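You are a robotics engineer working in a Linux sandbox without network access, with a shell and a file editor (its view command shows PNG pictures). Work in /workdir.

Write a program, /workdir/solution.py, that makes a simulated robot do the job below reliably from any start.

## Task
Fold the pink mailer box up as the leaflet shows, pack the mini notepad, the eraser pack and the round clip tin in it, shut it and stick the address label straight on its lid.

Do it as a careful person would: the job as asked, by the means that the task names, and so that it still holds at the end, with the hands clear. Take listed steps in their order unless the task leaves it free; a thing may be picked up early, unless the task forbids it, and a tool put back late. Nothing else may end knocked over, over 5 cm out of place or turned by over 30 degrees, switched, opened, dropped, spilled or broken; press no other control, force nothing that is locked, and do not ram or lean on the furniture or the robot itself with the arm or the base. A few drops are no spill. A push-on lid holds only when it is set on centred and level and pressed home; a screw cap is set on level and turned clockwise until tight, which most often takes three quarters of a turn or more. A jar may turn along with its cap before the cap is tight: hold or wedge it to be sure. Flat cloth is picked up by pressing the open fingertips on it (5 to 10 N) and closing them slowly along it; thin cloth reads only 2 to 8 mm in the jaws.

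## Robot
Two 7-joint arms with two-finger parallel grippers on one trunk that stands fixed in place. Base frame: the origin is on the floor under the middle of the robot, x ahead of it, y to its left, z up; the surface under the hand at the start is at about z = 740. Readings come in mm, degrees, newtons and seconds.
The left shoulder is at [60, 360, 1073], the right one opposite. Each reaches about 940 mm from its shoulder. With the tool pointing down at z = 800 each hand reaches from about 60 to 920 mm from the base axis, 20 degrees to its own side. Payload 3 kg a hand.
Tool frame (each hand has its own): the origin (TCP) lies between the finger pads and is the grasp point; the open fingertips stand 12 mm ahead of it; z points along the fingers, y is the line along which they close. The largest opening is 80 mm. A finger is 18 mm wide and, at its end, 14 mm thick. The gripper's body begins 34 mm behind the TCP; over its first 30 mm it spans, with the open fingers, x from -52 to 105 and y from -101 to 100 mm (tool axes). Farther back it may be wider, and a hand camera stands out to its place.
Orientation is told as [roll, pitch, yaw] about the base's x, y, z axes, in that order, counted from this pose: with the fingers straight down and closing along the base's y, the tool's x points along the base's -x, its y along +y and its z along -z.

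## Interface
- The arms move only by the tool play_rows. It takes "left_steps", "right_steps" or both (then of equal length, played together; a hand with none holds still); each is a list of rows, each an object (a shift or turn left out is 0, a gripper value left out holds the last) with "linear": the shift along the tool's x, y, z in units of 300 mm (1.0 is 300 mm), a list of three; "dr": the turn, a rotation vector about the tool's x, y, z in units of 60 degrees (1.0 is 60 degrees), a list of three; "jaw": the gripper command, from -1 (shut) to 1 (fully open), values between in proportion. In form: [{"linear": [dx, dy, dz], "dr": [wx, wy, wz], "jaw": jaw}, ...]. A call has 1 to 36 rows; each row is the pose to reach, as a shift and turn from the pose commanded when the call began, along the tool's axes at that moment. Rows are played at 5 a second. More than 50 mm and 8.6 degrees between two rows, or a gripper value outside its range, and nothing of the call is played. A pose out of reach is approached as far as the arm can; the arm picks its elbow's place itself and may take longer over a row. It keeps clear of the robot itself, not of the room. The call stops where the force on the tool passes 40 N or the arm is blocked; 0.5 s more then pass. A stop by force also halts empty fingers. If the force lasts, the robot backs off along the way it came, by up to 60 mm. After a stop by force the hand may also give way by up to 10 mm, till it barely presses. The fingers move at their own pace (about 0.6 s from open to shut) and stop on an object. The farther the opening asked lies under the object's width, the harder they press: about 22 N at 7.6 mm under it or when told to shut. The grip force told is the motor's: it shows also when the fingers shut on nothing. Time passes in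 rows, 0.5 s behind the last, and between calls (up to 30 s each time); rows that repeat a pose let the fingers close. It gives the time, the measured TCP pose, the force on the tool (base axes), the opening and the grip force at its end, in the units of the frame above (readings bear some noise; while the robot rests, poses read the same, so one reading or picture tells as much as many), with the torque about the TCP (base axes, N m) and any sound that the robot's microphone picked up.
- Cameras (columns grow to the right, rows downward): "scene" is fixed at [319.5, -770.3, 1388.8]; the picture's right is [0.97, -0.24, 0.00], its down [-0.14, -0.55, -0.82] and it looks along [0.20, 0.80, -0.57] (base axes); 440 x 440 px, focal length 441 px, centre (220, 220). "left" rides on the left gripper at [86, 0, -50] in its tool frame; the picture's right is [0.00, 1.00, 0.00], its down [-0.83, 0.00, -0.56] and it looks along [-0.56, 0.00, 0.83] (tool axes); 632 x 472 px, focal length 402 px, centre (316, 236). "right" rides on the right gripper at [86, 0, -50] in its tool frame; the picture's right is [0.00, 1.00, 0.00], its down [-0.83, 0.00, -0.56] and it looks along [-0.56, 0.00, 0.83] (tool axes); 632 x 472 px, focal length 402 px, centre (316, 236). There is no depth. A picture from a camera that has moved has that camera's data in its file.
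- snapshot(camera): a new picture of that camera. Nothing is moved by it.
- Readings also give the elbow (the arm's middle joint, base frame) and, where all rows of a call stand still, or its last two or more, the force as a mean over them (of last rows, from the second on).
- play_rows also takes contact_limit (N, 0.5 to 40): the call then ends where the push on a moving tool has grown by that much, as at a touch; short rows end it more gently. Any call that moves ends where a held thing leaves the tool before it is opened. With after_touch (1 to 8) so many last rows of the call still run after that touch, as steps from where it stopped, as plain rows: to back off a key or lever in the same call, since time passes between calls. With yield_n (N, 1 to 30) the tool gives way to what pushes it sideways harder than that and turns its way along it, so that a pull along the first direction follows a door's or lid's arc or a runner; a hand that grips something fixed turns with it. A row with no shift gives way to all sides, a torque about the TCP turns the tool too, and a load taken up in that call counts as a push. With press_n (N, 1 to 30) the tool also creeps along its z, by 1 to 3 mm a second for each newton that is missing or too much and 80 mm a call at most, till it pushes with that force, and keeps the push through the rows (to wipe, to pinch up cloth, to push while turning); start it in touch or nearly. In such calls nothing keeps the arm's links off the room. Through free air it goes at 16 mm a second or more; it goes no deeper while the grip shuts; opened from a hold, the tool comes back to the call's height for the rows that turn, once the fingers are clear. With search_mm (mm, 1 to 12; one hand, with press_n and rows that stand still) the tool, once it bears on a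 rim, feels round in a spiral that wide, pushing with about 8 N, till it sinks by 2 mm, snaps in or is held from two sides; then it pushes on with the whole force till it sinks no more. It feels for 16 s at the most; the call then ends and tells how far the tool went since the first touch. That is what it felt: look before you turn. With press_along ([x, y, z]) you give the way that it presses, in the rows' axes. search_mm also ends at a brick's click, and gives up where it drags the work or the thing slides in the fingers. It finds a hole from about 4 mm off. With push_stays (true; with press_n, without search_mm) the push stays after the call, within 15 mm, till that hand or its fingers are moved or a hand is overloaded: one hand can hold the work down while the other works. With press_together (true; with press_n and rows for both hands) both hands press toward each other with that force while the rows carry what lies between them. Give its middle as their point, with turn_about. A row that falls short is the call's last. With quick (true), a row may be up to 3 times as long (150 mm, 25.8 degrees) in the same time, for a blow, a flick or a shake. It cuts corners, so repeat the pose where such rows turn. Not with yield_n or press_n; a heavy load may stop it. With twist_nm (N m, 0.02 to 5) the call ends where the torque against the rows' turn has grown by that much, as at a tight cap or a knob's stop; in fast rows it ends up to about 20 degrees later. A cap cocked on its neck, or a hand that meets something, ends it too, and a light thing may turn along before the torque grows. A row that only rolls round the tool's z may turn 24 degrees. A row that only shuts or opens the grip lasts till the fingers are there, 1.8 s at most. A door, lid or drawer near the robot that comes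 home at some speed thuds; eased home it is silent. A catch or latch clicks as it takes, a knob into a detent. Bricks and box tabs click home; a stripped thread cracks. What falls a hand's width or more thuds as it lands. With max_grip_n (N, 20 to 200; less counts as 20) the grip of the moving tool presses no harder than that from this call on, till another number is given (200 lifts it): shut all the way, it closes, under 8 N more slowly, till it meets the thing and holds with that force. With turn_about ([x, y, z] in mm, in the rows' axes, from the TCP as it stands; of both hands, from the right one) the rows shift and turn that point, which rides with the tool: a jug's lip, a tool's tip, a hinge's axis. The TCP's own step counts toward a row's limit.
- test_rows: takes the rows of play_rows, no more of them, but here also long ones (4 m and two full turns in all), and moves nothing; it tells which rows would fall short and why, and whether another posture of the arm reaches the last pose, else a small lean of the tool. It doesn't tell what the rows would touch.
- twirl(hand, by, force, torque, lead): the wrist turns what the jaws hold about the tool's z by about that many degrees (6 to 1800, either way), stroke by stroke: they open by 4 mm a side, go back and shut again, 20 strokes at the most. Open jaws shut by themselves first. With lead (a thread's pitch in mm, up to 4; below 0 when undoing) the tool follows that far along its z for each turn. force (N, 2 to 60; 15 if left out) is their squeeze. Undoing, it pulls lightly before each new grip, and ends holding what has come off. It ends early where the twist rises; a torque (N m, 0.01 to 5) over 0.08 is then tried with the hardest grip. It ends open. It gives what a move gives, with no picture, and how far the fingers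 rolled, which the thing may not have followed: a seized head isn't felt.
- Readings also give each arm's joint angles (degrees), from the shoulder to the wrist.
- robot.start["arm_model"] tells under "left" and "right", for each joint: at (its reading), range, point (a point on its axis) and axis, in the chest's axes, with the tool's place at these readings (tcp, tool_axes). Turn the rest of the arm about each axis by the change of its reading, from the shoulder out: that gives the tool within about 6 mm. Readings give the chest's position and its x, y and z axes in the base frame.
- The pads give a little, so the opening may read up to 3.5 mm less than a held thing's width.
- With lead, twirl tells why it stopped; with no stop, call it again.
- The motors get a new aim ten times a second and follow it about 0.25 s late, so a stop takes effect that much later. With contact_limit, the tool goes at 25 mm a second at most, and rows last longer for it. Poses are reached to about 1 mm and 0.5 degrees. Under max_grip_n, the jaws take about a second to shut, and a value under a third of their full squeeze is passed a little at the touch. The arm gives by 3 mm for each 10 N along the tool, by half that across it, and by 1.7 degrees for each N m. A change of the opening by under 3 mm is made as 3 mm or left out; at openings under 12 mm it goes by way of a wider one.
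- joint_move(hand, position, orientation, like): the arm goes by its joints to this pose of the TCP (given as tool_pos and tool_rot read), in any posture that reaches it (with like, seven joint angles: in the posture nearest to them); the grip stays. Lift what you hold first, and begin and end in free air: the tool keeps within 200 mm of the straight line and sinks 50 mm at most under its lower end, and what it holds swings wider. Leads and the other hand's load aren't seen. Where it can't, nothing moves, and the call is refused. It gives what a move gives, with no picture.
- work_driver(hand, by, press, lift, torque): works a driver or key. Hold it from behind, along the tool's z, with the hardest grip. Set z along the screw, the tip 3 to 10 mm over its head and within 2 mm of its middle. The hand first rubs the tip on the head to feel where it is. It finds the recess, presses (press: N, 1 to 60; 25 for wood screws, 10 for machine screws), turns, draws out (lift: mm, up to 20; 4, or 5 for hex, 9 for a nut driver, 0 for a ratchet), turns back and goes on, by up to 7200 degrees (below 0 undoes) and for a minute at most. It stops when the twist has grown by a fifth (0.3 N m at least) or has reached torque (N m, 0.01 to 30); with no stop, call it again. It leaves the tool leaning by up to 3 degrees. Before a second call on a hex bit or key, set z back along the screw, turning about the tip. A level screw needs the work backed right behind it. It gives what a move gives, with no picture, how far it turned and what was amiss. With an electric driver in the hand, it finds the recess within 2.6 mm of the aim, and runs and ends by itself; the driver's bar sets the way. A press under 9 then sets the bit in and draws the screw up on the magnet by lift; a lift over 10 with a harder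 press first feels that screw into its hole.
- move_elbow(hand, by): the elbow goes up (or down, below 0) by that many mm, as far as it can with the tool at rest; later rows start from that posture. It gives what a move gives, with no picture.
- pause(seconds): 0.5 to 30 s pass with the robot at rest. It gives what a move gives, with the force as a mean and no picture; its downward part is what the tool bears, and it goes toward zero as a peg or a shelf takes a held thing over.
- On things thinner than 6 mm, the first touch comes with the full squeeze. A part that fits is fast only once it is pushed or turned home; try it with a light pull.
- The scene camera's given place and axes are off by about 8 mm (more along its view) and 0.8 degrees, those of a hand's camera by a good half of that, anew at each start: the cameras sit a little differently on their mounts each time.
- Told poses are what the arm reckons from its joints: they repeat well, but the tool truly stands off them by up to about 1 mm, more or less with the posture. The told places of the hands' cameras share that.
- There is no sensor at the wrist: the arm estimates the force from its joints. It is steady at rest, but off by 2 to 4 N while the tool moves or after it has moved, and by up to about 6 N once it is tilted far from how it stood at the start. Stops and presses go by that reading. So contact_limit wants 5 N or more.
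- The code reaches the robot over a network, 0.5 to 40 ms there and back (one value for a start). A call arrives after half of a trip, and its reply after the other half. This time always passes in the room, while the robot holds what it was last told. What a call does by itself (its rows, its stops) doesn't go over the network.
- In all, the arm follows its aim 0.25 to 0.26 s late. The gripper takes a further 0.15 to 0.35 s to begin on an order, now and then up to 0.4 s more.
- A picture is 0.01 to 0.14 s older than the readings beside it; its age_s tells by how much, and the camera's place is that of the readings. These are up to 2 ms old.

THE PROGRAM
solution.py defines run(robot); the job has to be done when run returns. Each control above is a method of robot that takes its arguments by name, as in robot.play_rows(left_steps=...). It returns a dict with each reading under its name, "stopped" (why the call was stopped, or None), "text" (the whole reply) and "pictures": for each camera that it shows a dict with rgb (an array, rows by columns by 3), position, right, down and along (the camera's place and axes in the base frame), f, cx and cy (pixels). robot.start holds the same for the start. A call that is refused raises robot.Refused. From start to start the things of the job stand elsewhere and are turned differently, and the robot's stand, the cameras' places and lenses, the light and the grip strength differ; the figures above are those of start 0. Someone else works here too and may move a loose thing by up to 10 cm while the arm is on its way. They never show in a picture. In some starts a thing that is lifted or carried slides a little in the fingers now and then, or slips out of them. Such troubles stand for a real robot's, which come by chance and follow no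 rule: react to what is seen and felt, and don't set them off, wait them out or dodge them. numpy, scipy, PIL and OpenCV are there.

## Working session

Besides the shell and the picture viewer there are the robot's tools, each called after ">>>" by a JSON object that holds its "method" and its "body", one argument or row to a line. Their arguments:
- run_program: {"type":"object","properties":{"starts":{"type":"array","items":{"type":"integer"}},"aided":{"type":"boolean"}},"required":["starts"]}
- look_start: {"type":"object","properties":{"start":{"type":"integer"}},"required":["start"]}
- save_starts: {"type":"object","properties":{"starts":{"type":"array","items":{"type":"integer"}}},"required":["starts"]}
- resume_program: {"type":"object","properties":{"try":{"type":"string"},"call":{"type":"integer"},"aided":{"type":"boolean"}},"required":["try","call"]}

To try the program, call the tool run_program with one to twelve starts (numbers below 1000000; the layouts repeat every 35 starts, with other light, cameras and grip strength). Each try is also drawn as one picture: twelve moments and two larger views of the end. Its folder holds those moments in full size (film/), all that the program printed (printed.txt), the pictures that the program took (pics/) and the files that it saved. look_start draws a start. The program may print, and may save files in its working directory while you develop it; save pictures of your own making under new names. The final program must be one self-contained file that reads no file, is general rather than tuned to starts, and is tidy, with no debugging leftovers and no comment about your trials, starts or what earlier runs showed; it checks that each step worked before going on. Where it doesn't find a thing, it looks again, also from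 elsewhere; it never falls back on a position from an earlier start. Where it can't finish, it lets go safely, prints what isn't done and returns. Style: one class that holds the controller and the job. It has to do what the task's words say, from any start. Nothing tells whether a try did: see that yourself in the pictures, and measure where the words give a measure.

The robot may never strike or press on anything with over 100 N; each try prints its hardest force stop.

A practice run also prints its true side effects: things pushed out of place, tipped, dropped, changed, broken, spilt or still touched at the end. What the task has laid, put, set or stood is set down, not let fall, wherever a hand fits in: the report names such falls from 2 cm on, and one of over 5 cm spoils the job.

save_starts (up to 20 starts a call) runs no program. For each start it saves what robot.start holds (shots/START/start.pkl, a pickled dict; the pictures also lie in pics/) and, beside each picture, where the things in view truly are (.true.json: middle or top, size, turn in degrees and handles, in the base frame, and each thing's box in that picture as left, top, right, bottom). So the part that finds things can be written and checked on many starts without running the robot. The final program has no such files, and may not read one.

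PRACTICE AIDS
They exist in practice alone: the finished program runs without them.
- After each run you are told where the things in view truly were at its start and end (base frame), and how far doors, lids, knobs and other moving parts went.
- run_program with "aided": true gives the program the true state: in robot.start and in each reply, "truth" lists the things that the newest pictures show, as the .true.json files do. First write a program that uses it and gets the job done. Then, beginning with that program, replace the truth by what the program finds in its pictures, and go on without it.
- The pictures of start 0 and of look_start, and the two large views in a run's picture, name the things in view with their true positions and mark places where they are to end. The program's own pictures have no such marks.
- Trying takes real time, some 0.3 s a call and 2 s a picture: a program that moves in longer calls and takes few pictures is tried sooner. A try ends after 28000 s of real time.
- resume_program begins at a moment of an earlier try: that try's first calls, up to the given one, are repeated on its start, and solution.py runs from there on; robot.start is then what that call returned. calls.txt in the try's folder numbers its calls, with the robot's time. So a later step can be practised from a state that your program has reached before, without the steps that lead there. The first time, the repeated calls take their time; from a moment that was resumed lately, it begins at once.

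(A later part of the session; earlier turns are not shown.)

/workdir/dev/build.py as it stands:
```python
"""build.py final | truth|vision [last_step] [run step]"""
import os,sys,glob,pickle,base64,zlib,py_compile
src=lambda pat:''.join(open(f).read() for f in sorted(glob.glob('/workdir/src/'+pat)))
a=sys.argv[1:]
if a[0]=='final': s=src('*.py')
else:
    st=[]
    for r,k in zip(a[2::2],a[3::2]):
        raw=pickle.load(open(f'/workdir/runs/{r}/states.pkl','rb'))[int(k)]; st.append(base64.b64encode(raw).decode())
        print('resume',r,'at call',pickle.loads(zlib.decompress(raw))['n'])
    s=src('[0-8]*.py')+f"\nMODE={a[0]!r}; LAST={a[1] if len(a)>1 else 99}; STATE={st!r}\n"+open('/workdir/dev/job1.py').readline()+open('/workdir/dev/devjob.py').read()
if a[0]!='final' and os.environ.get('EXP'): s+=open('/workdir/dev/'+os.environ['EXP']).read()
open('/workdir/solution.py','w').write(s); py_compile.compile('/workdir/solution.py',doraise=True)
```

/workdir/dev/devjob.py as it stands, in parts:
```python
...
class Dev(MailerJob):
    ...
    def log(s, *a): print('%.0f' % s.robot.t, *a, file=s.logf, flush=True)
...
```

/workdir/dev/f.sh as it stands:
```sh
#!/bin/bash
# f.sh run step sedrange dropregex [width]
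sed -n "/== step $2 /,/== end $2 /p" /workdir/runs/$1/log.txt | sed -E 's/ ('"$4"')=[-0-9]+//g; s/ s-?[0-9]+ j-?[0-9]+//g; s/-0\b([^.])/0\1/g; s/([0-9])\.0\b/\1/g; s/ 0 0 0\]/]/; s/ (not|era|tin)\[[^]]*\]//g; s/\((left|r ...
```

```bash
cd /workdir && cat > dev/slide.py <<'E'
import sys,re,glob
for f in sorted(glob.glob('runs/%s_start*/log.txt'%sys.argv[1])):
    L=open(f).read().split('\n'); o=[]
    bx=lambda l:[float(x) for x in re.search(r'box\[([^\]]*)\]',l).group(1).split()]
    for i,l in enumerate(L):
        if ' slide:' in l and 'slide_box' in L[i+1]:
            try:
                a,b,c=bx(L[i-1]),bx(l),bx(L[i+1]); o.append('(%.0f,%.0f,%.0f>%.0f,%.0f,%.0f)'%(*[y-x for x,y in zip(a,b)],*[y-x for x,y in zip(b,c)]))
            except Exception: pass
    print(f[5:16],*o)
E
python dev/slide.py '0[89][68]'; sed -n '1,110p' src/4job.py; sed -n '/^STAGES/,/^}/p' src/0head.py
```

```text
086_start3/
088_start13 (99,85,5>0,0,0) (-30,-24,0>0,0,0)
088_start14
088_start2/ (10,36,0>0,0,0) (111,36,15>-1,0,0) (-1,-84,-19>0,-1,-1)
088_start24 (140,24,10>0,0,0) (10,-60,0>1,1,0)
088_start29 (209,107,-20>0,0,0) (-30,-12,-10>0,0,0) (-49,-84,20>0,0,0)
088_start32 (-40,12,-15>1,0,0) (40,155,15>0,0,0) (-1,-132,0>0,0,0)
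088_start4/ (110,-12,20>0,0,0) (1,22,10>-1,0,0) (30,-36,-25>0,0,0)
088_start9/ (121,143,-9>-1,1,0) (-60,-49,0>-3,1,-1)
096_start36 (-40,72,5>0,0,0) (40,24,15>-1,0,-1) (-1,-23,-9>0,0,0)
096_start41 (20,24,-1>0,0,0) (60,37,0>0,-1,0) (-11,-12,5>0,0,0)
096_start42 (-29,-23,10>0,0,0) (39,0,5>3,1,-1) (39,132,-5>17,-1,0) (32,22,28>0,0,0) (21,-12,-10>0,1,0) (-41,-12,15>0,0,0) (50,36,-20>0,0,0) (-20,12,5>0,0,0)
096_start43 (9,13,-10>0,-1,0) (100,107,-5>0,0,0) (-100,-111,41>-1,1,0) (-20,0,-4>19,0,0) (-10,-24,0>-12,0,-1)
096_start45 (-21,0,0>-2,-1,-1) (70,84,0>0,0,0) (-10,0,0>-6,0,0) (10,-12,0>-10,-1,0)
096_start46 (99,24,-10>0,0,0) (-50,0,0>-1,0,0)
096_start49 (49,156,10>0,0,0) (1,-156,0>0,0,0)
096_start50 (10,36,0>0,0,0) (79,-25,15>0,0,0) (29,109,-20>0,-1,0) (-10,-48,-5>0,0,0)
096_start51 (90,71,5>-1,1,0) (-1,-12,0>0,0,0)
096_start59 (100,24,0>0,0,0) (20,82,0>0,0,0) (-10,-83,-4>-11,0,-1)

    # ------------------------------------------------------------------ handling the loose things

    def beside(self, name):
        """The place of a thing, or the nearest one at which the left arm is not stretched out."""
        offset = self.things[name][:2] - SHOULDER
        return SHOULDER + offset * min(1, 740 / np.linalg.norm(offset))

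    def locate(self, name):
        """Looks for a thing from above its last known place, then from further off."""
        x, y = self.beside(name)
        hand = self.here(LEFT, BASE)
        for pose in ((x, y, max(hand[2], 110), *hand[3:], 80), (x, y, 275, 0, 0, 0, 80), *SURVEY):
            self.go(LEFT, pose, frame=BASE, hold=1)
            found = self.find_thing(name, [self.snap(LEFT)])
            if found is not None:
                self.things[name] = found
                return
        raise Unfinished(f"the {name} is not to be seen")

    def plan_grasp(self, name, turned, offset, lean):
        """The frame in which the left hand takes a thing, and its lean there, which is larger for far things."""
        x, y, heading = self.things[name]
        yaws = np.arange(-120, 61, 15) if name == "tin" else wrap(heading + turned + 30, 180) - 30 + np.array([0, 180, -180])
        frames = np.array([(x, y, yaw) for yaw in yaws])
        inward = within(frames, SHOULDER) / self.reach(LEFT, (x, y))
        needed = lack(780, self.reach(LEFT, (x, y))) / 4
        hand = [(-31 - offset, 31 - offset, -102, 102), (-110 - offset, 54, -25, 25)]
        cost = self.crowding(frames, hand, 10) + lack(yaws, -160) + lack(80, yaws) + needed * (1 + inward[:, 0])
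        for other in self.things.keys() - {name}:
            cost += lack(distance_to([(-9 - offset, 9, -54, 54)], within(frames, self.things[other][:2])), 45)
        best = np.argmin(cost + 0.02 * abs(yaws - self.aim[LEFT][3]))
        lean = max(lean, min(needed / max(-inward[best, 0], 0.3), 20))
        return frames[best], (0, -lean, np.clip(2 * needed * inward[best, 1], -5, 5))

    def pick_up(self, name, turned=0, offset=0, lean=0):
        """Takes a thing off the table with the left hand; returns the frame and attitude in which it did so."""
        def reach_to(*heights, **options):
            self.go(LEFT, *[(-offset, 0, height, *hand) for height in heights], frame=frame, **options)

        for _ in range(4):
            self.locate(name)
            frame, hand = self.plan_grasp(name, turned, offset, lean)
            reach_to(110, 50, jaw=80, hold=1)
            found = self.find_thing(name, [self.snap(LEFT)])
            if found is not None and np.linalg.norm(found[:2] - frame[:2]) < 15:
                self.things[name] = found
                frame, hand = self.plan_grasp(name, turned, offset, lean)
                reach_to(30, 9, step=12)
                reach_to(9, jaw=0, hold=5)
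                reach_to(45, step=15)
                if self.sense(LEFT, "width") > 30:
                    return frame, hand
            reach_to(110, jaw=80)
        raise Stuck(f"the {name} does not stay in the fingers")

    def carry(self, name, *poses, **options):
        """Moves the left hand with a thing in it, and keeps track of where the thing was last held."""
        try:
            for pose in poses:
                self.go(LEFT, pose, carrying=True, **options)
                if self.sense(LEFT, "width") < 30:
                    raise Stuck(f"the {name} slipped out of the fingers")
        finally:
            self.things[name][:2] = self.aim[LEFT][:2]

    def approach(self, name):
        """The points that lead from beside the box to above a thing, clear of the upright lid."""
        x, y = within(self.box, self.beside(name))
        if self.folds["back"] < 45:
            return [(x, y, 140)]
        return [(-20, 300, 140), (x, max(y, 300), 140), (x, y, 140)] if y > 120 else [LOOK[:3], (x, y, 275)]

    def level(self, points):
        """Poses at these points of the box frame with the hand turned straight ahead."""
        return [(*point, -wrap(self.box[2])) for point in points]

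    def set_aside(self, name, spot):
        self.let_go()
        self.elbows_up()
        self.go(LEFT, *self.level(self.approach(name)))
        frame, hand = self.pick_up(name)
        width, frame[:2] = self.sense(LEFT, "width"), spot
        self.carry(name, (0, 0, 45, *hand), frame=frame, step=30)
        self.carry(name, (0, 0, 9.5, *hand), frame=frame, step=8, hold=1)
        self.go(LEFT, (0, 0, 9.5, *hand, width + 16), frame=frame, hold=3)
        self.go(LEFT, (0, 0, 140), frame=frame)
        self.go(LEFT, *self.level(self.approach(name)[::-1]))
        self.measure()

    def pack(self, name):
        """Lowers a thing into the box until the hand is just over the walls, and lets go there."""
        x, y, turned, offset, lean = PACKING[name]
        x, clear = x - offset, min(x - offset, -12)
        self.elbows_up()
        self.go(LEFT, *self.approach(name))
        lean = -self.pick_up(name, turned, offset, lean)[1][1]
        width, hand = self.sense(LEFT, "width"), self.here(LEFT)[3:]
        way = [(*point[:2], point[2] if point[2] > 140 else 50, *hand) for point in self.approach(name)[::-1]]
        self.carry(name, *way, (-20, 270, max(way[-1][2], 95), 0, -lean, 0), (clear, y, 95, 0, -lean, 0), step=30)
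        low = (x, y, 27.5 + 0.4 * lean, 0, -lean, 0)
        self.carry(name, (min(x, 0), y, 50, 0, -lean, 0), (x, y, low[2] + 6, 0, -lean, 0), step=15)
        self.go(LEFT, low, step=3, hold=1)
        self.go(LEFT, (*low, width + 11), hold=3)
        self.go(LEFT, (clear, y, 60, 0, -lean, 0), (clear, y, 110, 0, -lean, 0), step=25)
        self.go(LEFT, (-20, 200, 140, 0, 0, 0, 80))
        self.measure()

    # ------------------------------------------------------------------ front and back wall

STAGES = {
    "front wall": {"card": FLAT + [(-90, 90, -175, 175)], "fingers": [], "hands": [(-220, -60, -90, 90)],
                   "rests": [(-50, -30), (-50, 30)]},
    "back wall": {"card": FLAT, "fingers": [(297, 335, -65, 45)], "hands": [(290, 365, -125, 105)],
                  "rests": [(-20, -15), (-40, 204)]},
    "front crease": {"card": [(-126, 80, -143, 143), (-58, 58, -239, 239)], "fingers": [],
                     "hands": [(-190, 20, -200, 80), (-110, 110, 160, 290)], "rests": [(-20, -15), (-40, 204)]},
    "right side": {"card": [(-80, 80, -143, 143), (-58, 58, -239, 239)], "fingers": [(-25, 5, -345, -236)],
                   "hands": [(-45, 25, -395, -330), (-122, 50, -335, -300), (-138, 140, -303, -220),
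                             (100, 210, -285, -250), (-213, -120, -225, -140), (100, 250, -255, -45)],
                   "rests": [(-20, -250), (-20, 150)]},
    "left side": {"card": [(-80, 80, -100, 143), (-58, 58, 0, 239)], "fingers": [(-25, 5, 236, 345)],
                  "hands": [(-125, 50, -220, 395), (30, 250, 45, 280)], "rests": [(-20, 255), (-25, -93)]},
    "closing": {"card": [(-60, 60, -95, 95)], "fingers": [(-140, 145, -180, 180), (-35, 145, -225, 225)],
                "hands": [(-122, 215, -235, 235)], "rests": [(-45, 93), (-45, -93)]}}

# How an ear is pushed round, by its angle: the hand's yaw and lean, the point pushed (up the wall, out along
# the ear) and the angle of the wall that carries the ear.
EAR_PATHS = {
    "front": np.array([(-40, 0, -18, 3, 30, 44, 90), (0, 0, -18, 3, 30, 44, 90), (25, 0, -18, 6, 30, 45, 90),
                       (50, 0, -16, 10, 30, 45, 90), (75, 0, -10, 12, 30, 45, 90), (100, 0, -4, 12, 30, 44, 90),
                       (125, 0, 2, 12, 30, 42, 86), (160, 0, 12, 10, 30, 37, 78)]),
    "back": np.array([(-36, -127, 23, 29, 38, 42, 87), (-10, -111, 9, 35, 38, 42, 88), (10, -93, -2, 39, 38, 42, 90),
                      (30, -69, -12, 36, 37, 43, 90), (45, -47, -17, 34, 37, 43, 90), (60, -25, -23, 27, 37, 42, 90),
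                      (75, -6, -24, 17, 39, 42, 90), (90, 10, -25, 13, 41, 42, 90), (110, 11, -18, 5, 44, 43, 87),
                      (130, 3, -21, 2, 42, 39, 82), (160, -8, -30, 2, 40, 38, 76)])}

# Where each thing goes in the box (x, y), and how it is held: turn against its long side, offset and lean of the hand.
PACKING = {"notepad": (0, 33, 0, 0, 0), "eraser pack": (26, -28, 90, 14, 8), "tin": (-22, -30, 0, 0, 0)}


def shortfall(text):
    """The most millimetres or degrees by which a reply says that a row falls short."""
    return max(map(float, sum(re.findall(r"short by ([\d.]+) mm and ([\d.]+)", text), ())), default=0)


class Stuck(Exception):
    """A move did not go as planned."""


class Unfinished(Exception):
    """A step of the job could not be done."""


def sin(angle):
    return np.sin(np.radians(angle))


def cos(angle):
    return np.cos(np.radians(angle))


def wrap(angle, period=360.0):
    return (angle + period / 2) % period - period / 2


def unit(angle):
    return np.stack([cos(angle), sin(angle)], -1)


def turn(axis, angle):
    """Rotation matrix about a unit axis."""
    k = np.array([[0, -axis[2], axis[1]], [axis[2], 0, -axis[0]], [-axis[1], axis[0], 0]], float)
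    return np.eye(3) + sin(angle) * k + (1 - cos(angle)) * k @ k


def rz(angle):
    return turn((0, 0, 1), angle)


def rotation(vector):
    angle = np.linalg.norm(vector)
    return turn(np.asarray(vector) / angle, angle) if angle > 1e-9 else np.eye(3)


def place(pose, points):
    """Points of a frame lying at (x, y, heading) on the table, in the base frame."""
    return np.asarray(points, float) @ rz(pose[2])[:2, :2].T + pose[:2]


def swept(poses, points):
    """As place, for an array of poses."""
    ahead = unit(poses[..., 2])
    frames = np.stack([ahead, ahead[..., ::-1] * (-1, 1), poses[..., :2]], -2)
    return np.insert(np.asarray(points, np.float32), 2, 1, 1) @ frames.astype(np.float32)


def within(poses, points):
    """Points of the base frame as seen from frames at these poses."""
    offset, ahead = points - poses[..., :2], unit(poses[..., 2])
    return np.stack([(offset * ahead).sum(-1), (offset * ahead[..., ::-1] * (-1, 1)).sum(-1)], -1)


def distance_to(areas, points):
    """How far points lie from the nearest of some rectangles."""
    return np.min([np.linalg.norm(points - np.clip(points, (x0, y0), (x1, y1)), axis=-1)
                   for x0, x1, y0, y1 in areas], 0)


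def lack(value, least):
    return np.maximum(least - value, 0)


def tool_axes(yaw, lean_x, lean_y):
    return rotation((-lean_y, lean_x, 0)) @ rz(yaw) @ FINGERS_DOWN


def attitude(axes, near):
    """Yaw (the one nearest to a given yaw) and lean of a tool with these axes."""
    lean = -axes[:2, 2] / max(np.linalg.norm(axes[:2, 2]), 1e-9) * np.degrees(np.arccos(np.clip(-axes[2, 2], -1, 1)))
    level = rotation((lean[1], -lean[0], 0)) @ axes @ FINGERS_DOWN
    return near + wrap(np.degrees(np.arctan2(level[1, 0], level[0, 0])) - near), *lean


def touching(point, corner, *hand):
    """The hand pose, with this yaw and lean, that puts a point of the fingertips (tool x, y) at a point."""
    return np.r_[point - tool_axes(*hand)[:, :2] @ corner, hand]


def rectangle(x0, x1, y0, y1):
    return [(x0, y0), (x1, y0), (x1, y1), (x0, y1)]


def mirrored(half):
    return half + [(x, -y) for x, y in half[::-1]]


def along_outline(corners, step):
    """Evenly spread points on a closed outline, and the direction of the outline at each."""
    corners = np.asarray(corners, float)
    points, directions = [], []
    for a, b in zip(corners, np.roll(corners, -1, 0)):
        length = np.linalg.norm(b - a)
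        count = max(int(round(length / step)), 1)
        points += [a + (b - a) * (k + 0.5) / count for k in range(count)]
        directions += [(b - a) / length] * count
    return np.array(points), np.array(directions)


def blank_panels():
    """name: (parent, point on the crease, direction away from the parent, outline in the flat blank)."""
    panels = {
        "floor": (None, None, None, rectangle(-56.4, 56.4, -93.2, 93.2)),
        "front": ("floor", (-56.5, 0), (-1, 0), mirrored([(-56.5, 90), (-125.7, 90), (-125.7, 11), (-119, 7.7),
                                                          (-115.4, 3)])),
        "back": ("floor", (56.4, 0), (1, 0), rectangle(56.4, 125.4, -90, 90)),
        "lid": ("back", (125.4, 0), (1, 0), rectangle(125.4, 234.9, -83, 83)),
        "tuck": ("lid", (234.9, 0), (1, 0), mirrored([(234.9, 78), (279, 78), (291, 72), (297.6, 59)]))}
    ear = np.array([(59.5, 90), (123.7, 90), (121.7, 118), (107.5, 142.7), (63, 142.7), (59.5, 139)])
    wing = [(127, 83), (228.5, 83), (207.5, 142.3), (174, 142.3), (158, 131), (144.7, 118.7), (135, 106), (129, 93)]
    inner = [(-54, 169.1), (54, 169.1), (51, 236), (41, 236), (38.5, 239), (20.5, 239), (18, 236),
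             (-18, 236), (-20.5, 239), (-38.5, 239), (-41, 236), (-51, 236)]
    for side, name in HAND.items():
        for part, parent, crease, outline in (
                ("back ear", "back", 90, ear), ("front ear", "front", 90, ear * (-1, 1)),
                ("wall", "floor", 93.2, rectangle(-58, 58, 93.2, 162.3)),
                ("ridge", name + " wall", 162.3, rectangle(-55, 55, 162.3, 169.1)),
                ("inner wall", name + " ridge", 169.1, inner),
                ("wing", "lid", 83, wing)):
            panels[f"{name} {part}"] = (parent, (0, side * crease), (0, side), np.array(outline) * (1, side))
    return {name: (*panel[:3], np.array(panel[3], float)) for name, panel in panels.items()}


PANELS = blank_panels()
OUTLINES = [along_outline(panel[3], 6.0) for panel in PANELS.values()]
BOUNDS = np.array([(panel[3].min(0) + 2, panel[3].max(0) - 2) for panel in PANELS.values()])


class MailerJob:
    """The controller of both arms, what the cameras tell about the table, and the steps of the job."""

    def __init__(self, robot):
        self.robot = robot
        self.reading = robot.start
        self.arm_model = robot.start["arm_model"]
        self.aim = {}
        self.holder = None
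        self.clicks = 0
        self.box = np.zeros(3)
        self.folds = dict.fromkeys(list(PANELS)[1:], 0.0)
        self.camera_error = {name: np.zeros(6) for name in HAND.values()}
        self.wood = {}
        self.views = []
        self.things = {}
        self.label = None
        self.edges = None
        self.clutter = None
        self.stage = None
        self.awkward = {}
        self.failed_cages = []
        for side in HAND:
            self.aim[side] = self.measured(side, 0)
```

```bash
cd /workdir && grep -E "route" runs/096_start43/log.txt | cut -c1-200; sed -n '/== step 9 /,$p' runs/096_start43/log.txt | grep -E "set_aside|slide|== step|era\[" | sed -E 's/ (f|b|l|lbe|lfe|rbe|rfe|rw|rr|riw|rwg|lwg|lw|lr|liw|t)=[-0-9]+//g; s/ s-?[0-9]+ j-?[0-9]+//g' | cut -c1-130 | head -24; python dev/build.py vision >/dev/null; grep -n "def " src/2vision.py
```

```text
18 route f[479 -3.2 -5.3]8 b[499 -3.2 -15.3]3 f[499 -3.2 -15.3]1 r[599 117 -20]13 l[539 -27 -0.3]13 c[539 -27 -0.3]1
155 route b[493 5.9 -15.3]3 f[493 5.9 -15.3]1 r[603 114 -20]12 l[543 5.9 -0.3]10 c[543 5.9 -0.3]1
266 route f[494 6.5 -16.3]1 r[594 114 -21]11 l[534 6.5 -1.3]10 c[534 6.5 -1.3]1
290 route r[596 113 -21]11 l[536 5.3 -0.6]10 c[536 5.3 -0.6]1
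509 route l[545 6.4 1.0]10 c[545 6.4 1.0]1
776 route l[526 8.4 -3.4]3 c[526 8.4 -3.4]1
817 route l[535 -16.1 -2.6]3 c[535 -16.1 -2.6]1
835 route l[522 -16.8 -3.8]1 c[522 -16.8 -3.8]1
509 == step 9 fold the left front ear
536 #265 set_aside:1023 l[-112 200 141 19.2 0.3 -0] F[-0 2.0 0] w80.0 g0 box[604 113 -19.0]
546 #272 pick_up:993 l[-111 197 45 90 0 -0] F[-2.0 1.0 -2.0] w41.3 g26 box[604 113 -19.0] era[-111 199 44 -90 0]
548 #273 set_aside:1026 l[128 229 44 90 0 0] F[-3.0 3.0 -0] w41.3 g25 box[643 118 -40] era[10.5 233 43 -69 0]
550 #274 set_aside:1027 l[129 230 11.8 90 -0 -0] F[-3.0 1.0 8.0] w41.3 g25 box[644 118 -40] era[9.7 233 11.0 -69 0]
552 #275 set_aside:1028 l[129 230 11.9 90 -0 -0] F[-1.0 2.0 3.0] w57.3 g0 box[644 118 -40] era[9.7 233 11.0 -69 0]
553 #276 set_aside:1029 l[127 230 138 90 -0 -0] F[-1.0 3.0 -0] w57.3 g0 box[644 118 -40] era[9.7 233 11.0 -69 0]
557 #277 set_aside:1030 l[-19.9 300 139 18.8 -0.3 0] F[-0 1.0 0] w57.3 g0 box[644 118 -40] era[9.7 233 11.0 -69 0]
560 #278 measure:1516 l[-19.5 132 275 -56 -5.2 8.7] F[1.0 2.0 1.0] w80.0 g0 r[5.8 238 275 -64 -4.0 9.3] F[-1.0 -1.0 -2.0] w79.6 g0
560 fit 0.85 [645 118 -40] | true box[644 118 -40] era[9.7 233 11.0 -69 0] | err [0.7 -0.4 0]
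564 #281 set_swivel:377 r[172 172 276 -100 1.7 10.3] F[-0 -1.0 -1.0] w79.6 g0 box[644 118 -40] era[9.7 233 11.0 -69 0]
566 #283 set_swivel:403 r[171 173 275 -100 1.7 10.3] F[0 -2.0 -1.0] w79.6 g0 box[644 118 -40] era[9.7 233 11.0 -69 0]
567 #284 set_swivel:377 l[-66 111 275 -20.0 -9.6 3.8] F[-2.0 3.0 0] w80.0 g0 box[644 118 -40] era[9.7 233 11.0 -69 0]
569 #286 set_swivel:403 l[-66 111 275 -20 -9.7 3.8] F[-2.0 2.0 -0] w80.0 g0 box[644 118 -40] era[9.7 233 11.0 -69 0]
571 #287 park:338 l[-252 168 275 -4.8 0 -0.3] F[-0 2.0 -0] w80.0 g0 box[644 118 -40] era[9.7 233 11.0 -69 0]
574 #288 slide_box:936 r[-58 36 112 -90 0 -0.3] F[-1.0 -1.0 0] w43.6 g0 box[644 118 -40] era[9.7 233 11.0 -69 0]
575 #289 slide_box:937 r[-58 36 48 -90 -0 -0] F[-0 1.0 -0] w43.6 g0 box[644 118 -40] era[9.7 233 11.0 -69 0]
577 #290 slide_box:938 r[-57 36 48 -90 -0 -0] F[1.0 0 -1.0] w2.9 g27 box[644 117 -40] era[8.4 234 11.0 -69 0]
583 #291 slide:859 r[-25 214 47 -131 -0 -0] F[-1.0 -2.0 -0] w2.9 g27 box[544 6.0 1.0] era[11.1 234 11.0 -70 0]
585 #292 slide_box:941 r[-57 35 48 -90 0 -0] F[-1.0 -1.0 -1.0] w44.3 g0 box[543 7.0 1.0] era[10.1 233 11.0 -69 0]
587 #293 slide_box:942 r[-110 131 191 -90 0 0] F[1.0 0 -2.0] w44.3 g0 box[543 7.0 1.0] era[10.1 233 11.0 -69 0]
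589 #294 measure:1516 l[-25 184 276 -60 -4.7 8.8] F[-2.0 2.0 0] w80.0 g0 r[-25 186 275 -60 -4.9 9.2] F[-1.0 -2.0 -2.0] w80.0 g0 bo
589 fit 0.85 [544 8.3 1.0] | true box[543 7.0 1.0] era[10.1 233 11.0 -69 0] | err [0.6 1.3 0]
593 #297 set_swivel:380 r[109 410 231 1.0 0 -0.4] F[-1.0 0 -3.0] w80.0 g0 box[543 7.0 1.0] era[10.1 233 11.0 -69 0]
3:    def view(self, picture, name):
23:    def snap(self, side):
28:    def pixels_of(view, colour):
31:    def camera(self, view):
35:    def project(self, view, points):
40:    def on_plane(self, view, pixels, height):
47:    def sample(image, pixels, outside=0.0):
52:    def votes(self, views, colours, points):
59:    def panel_frames(self):
68:    def render(self, view):
87:    def hidden(self, view, points):
97:    def agreement(self, view):
107:    def scan_crease(self, views, name, angles):
114:    def match_outline(self, view, reach):
144:    def fit_box(self, views, loose, reaches=(20, 10, 5, 3), calibrate=False):
154:        def misfit(values):
174:    def search_box(self, views, shifts, turns):
190:    def patches(self, view, mask, height, area):
204:    def find_thing(self, name, views):
228:    def find_label(self, views, height=75.0):
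246:    def map_table(self, views):
264:        def edge(angle):
277:    def inland(self, points):
281:    def room(self, points):
```

View /workdir/runs/096_start43/film.png

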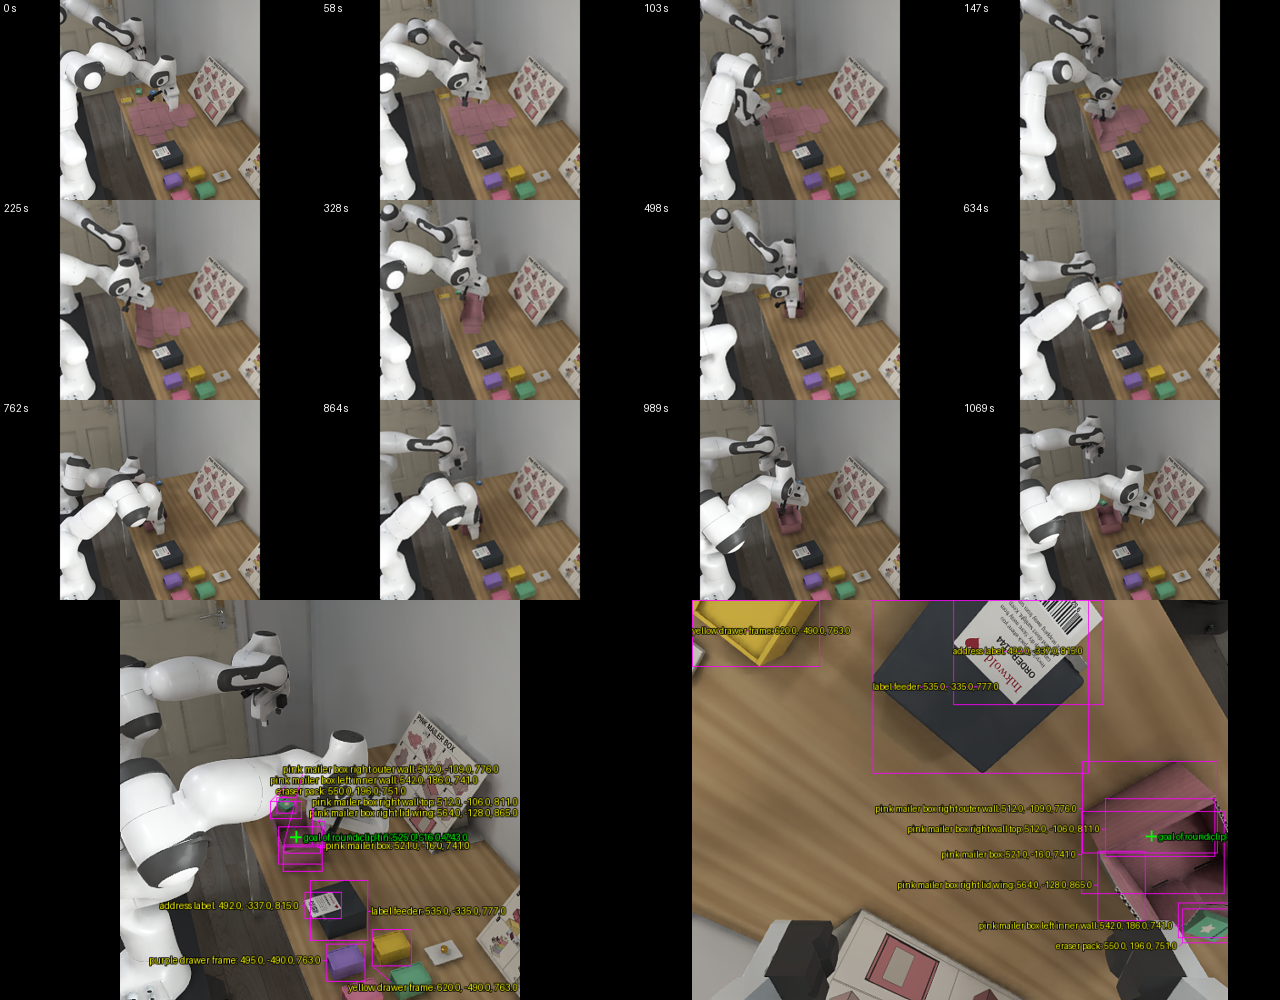

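```bash
cd /workdir && A='f|b|l|lbe|lfe|rbe|rfe|rw|rr|riw|rwg|lwg|lw|lr|liw|t'; dev/f.sh 096_start41 18 '/pat_label/p' "$A" 150 | head -14;  dev/f.sh 096_start41 6 '/fold_ear\|hold_\|fit\|recover/p' 'x' 170 | head -9; sed -n '/def fold_ear/,/def straighten/p' src/4job.py; sed -n '/def measure/,/def track/p' src/5work.py; sed -n '/def find_thing/,/def find_label/p' src/2vision.py
```

```text
pat_label:1454 r[-1 20 85] F[0 0 1] w3 g0 box[555 -97 -1] lab[0.3 -17 70 0 2]
pat_label:1456 r[-0.9 21 78] F[1 -1 0] w3 g0 box[555 -97 -1] lab[0.3 -17 70 0 2]
pat_label:1458 r[-1.2 21 77] F[2 -1 -2] w3 g0 box[555 -97 -1] lab[1.3 -17 70 0 2]
pat_label:1458 r[14.9 20 77] F[0 0 -1] w3 g0 box[555 -97 -1] lab[1.3 -17 70 0 2]
pat_label:1458 r[31 20 77] F[0 -3 -2] w3 g0 box[555 -97 -1] lab[1.3 -17 70 0 2]
pat_label:1458 r[-17.3 21 77] F[1 -1 0] w3 g0 box[556 -96 -1] lab[1.3 -18 70 0 2]
pat_label:1458 r[-33 20 76] F[1 1 0] w3 g0 box[556 -96 -1] lab[1.3 -18 70 0 2]
pat_label:1456 r[-0.9 21 78] F[0 -1 -2] w34.1 g0 box[556 -96 -1] lab[1.3 -18 70 0 2]
pat_label:1458 r[-0.8 21 72] F[-1 0 1] w34.1 g0 box[556 -96 -1] lab[1.3 -18 70 0 2] row 5  force on the tool passed its limit at 40 N (the readings ar
hold_for:1189 l[-10.9 100 130] F[0 1 1] w75.9 g0 f=88 b=83 l=2 lbe=-20 lfe=-18 box[564 -87 -7]
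hold_for:1190 l[-11.8 98 14.8] F[0 -2 0] w75.9 g0 f=88 b=83 l=2 lbe=-20 lfe=-18 box[564 -87 -7]
hold_for:1190 l[-11.6 99 4.1] F[1 0 0] w75.9 g0 f=88 b=83 l=2 lbe=-20 lfe=-18 box[564 -87 -7]
hold_for:1190 l[-11.2 99 2.8 0 -0.3 0] F[-7 8 25] w76 g0 f=88 b=83 l=2 lbe=-20 lfe=-18 box[564 -87 -7]
fold_ear:1220 r[-36 222 149 0 -1 4.9] F[0 1 0] w80 g0 f=88 b=83 lbe=-20 lfe=-18 box[564 -87 -7] row 12  force on the tool passed its limit at 40 N (the readings are from 
hold_for:1189 l[-11.4 100 129] F[2 3 -1] w75.9 g0 f=88 b=83 l=2 lbe=-20 lfe=-18 box[565 -88 -7]
hold_for:1190 l[-11.7 101 13.5] F[1 0 -1] w75.9 g0 f=88 b=83 l=2 lbe=-20 lfe=-18 box[565 -88 -7]
hold_for:1190 l[-11.2 100 4.3] F[0 1 -1] w75.9 g0 f=88 b=83 l=2 lbe=-20 lfe=-18 box[565 -88 -7]
hold_for:1190 l[-11.1 100 2.8 0 -0.3 0] F[-8 8 25] w76 g1 f=88 b=83 l=2 lbe=-20 lfe=-18 box[565 -88 -7]
    def fold_ear(self, side, end):
        self.hold_for(side)
        top, sag = (155, 1.0) if self.folds[HAND[-side] + " wall"] < 45 else (150, 0.25)

        def ear(angle, *shift):
            return self.ear_pose(end, angle, sag) + np.r_[shift or (0, 0, 0), 0, 0, 0]

        if end == "front":
            self.go(side, (-30, 230, 150, 0, 0, 5), ear(-40, 0, 0, 100), ear(-40), jaw=80)
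        else:
            self.go(side, (60, 225, 150, -110, 5, 20), jaw=80)
            self.go(side, ear(-36, 12, 60, 50), ear(-36, 6, 25, 5), ear(-36), step=25)
        self.go(side, *map(ear, (-10, 10, 30, 45, 60, 75, 90, 105, 120)), step=8, swing=6)
        self.go(side, ear(130), ear(140), ear(top), step=3, hold=18)
        self.go(side, ear(130), ear(110), ear(85), ear(70, 0, 10, 0), ear(70, -10, 45, 80), step=20)
        self.measure({end: (self.folds[end], 100), f"{HAND[side]} {end} ear": (85, 115)})

    def straighten_walls(self, side):
    def measure(self, expected=None):
        """Looks at the box with the free hands, from other places too if need be.

        expected: for creases that have been worked on, their likely and their largest angle."""
        expected = expected or {}
        self.folds.update({name: float(angle) for name, (angle, _) in expected.items()})
        start, self.views = (self.box, dict(self.folds)), []
        for shift, enough in (((0, 0, 0), 0.72), ((30, 40, 70), 0.62), ((-70, 80, 70), 0.5)):
            sides = [side for side in HAND if side != self.holder]
            self.move({side: [np.add(LOOK, (*shift, 0, 0, 0, 0))] for side in sides}, frame=self.outlook(), hold=1)
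            self.views += [self.snap(side) for side in sides]
            if self.fit(self.views, {name: most for name, (_, most) in expected.items()}) > enough:
                return
            self.box = start[0]
            self.folds.update(start[1])
        raise Unfinished("the box is not to be seen in the shape that it should have")

    def track_things(self):
    def find_thing(self, name, views):
        """The pose (x, y, direction of the long side) of a thing that lies flat, or None."""
        size = np.array(THINGS[name])
        found = []
        for view in views:
            position = self.camera(view)[0]
            area = size.prod() * (np.pi / 4 if name == "tin" else 1)
            for outline in self.patches(view, self.pixels_of(view, name), 16, area):
                middle, sides, angle = cv2.minAreaRect(outline)
                near_side = (position[:2] - middle) * 16 / (position[2] - TABLE)
                if name == "tin":
                    angles = [np.degrees(np.arctan2(near_side[1], near_side[0]))]
                else:
                    angles = [angle, angle + 90]
                for angle in angles:
                    axes = unit(np.array([angle, angle + 90]))
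                    low, high, seen = (outline @ axes.T).min(0), (outline @ axes.T).max(0), axes @ near_side
                    excess = high - low - size
                    misfit = abs(excess - np.clip(excess, 0, abs(seen))).max()
                    if misfit < 6:
                        middle = ((low + high) / 2 - np.clip(seen / 3, -1, 1) * excess / 2) @ axes
                        found.append((misfit + np.linalg.norm(position - [*middle, TABLE]) / 100, *middle, angle))
        return np.array(min(found)[1:]) if found else None

    def find_label(self, views, height=75.0):
```

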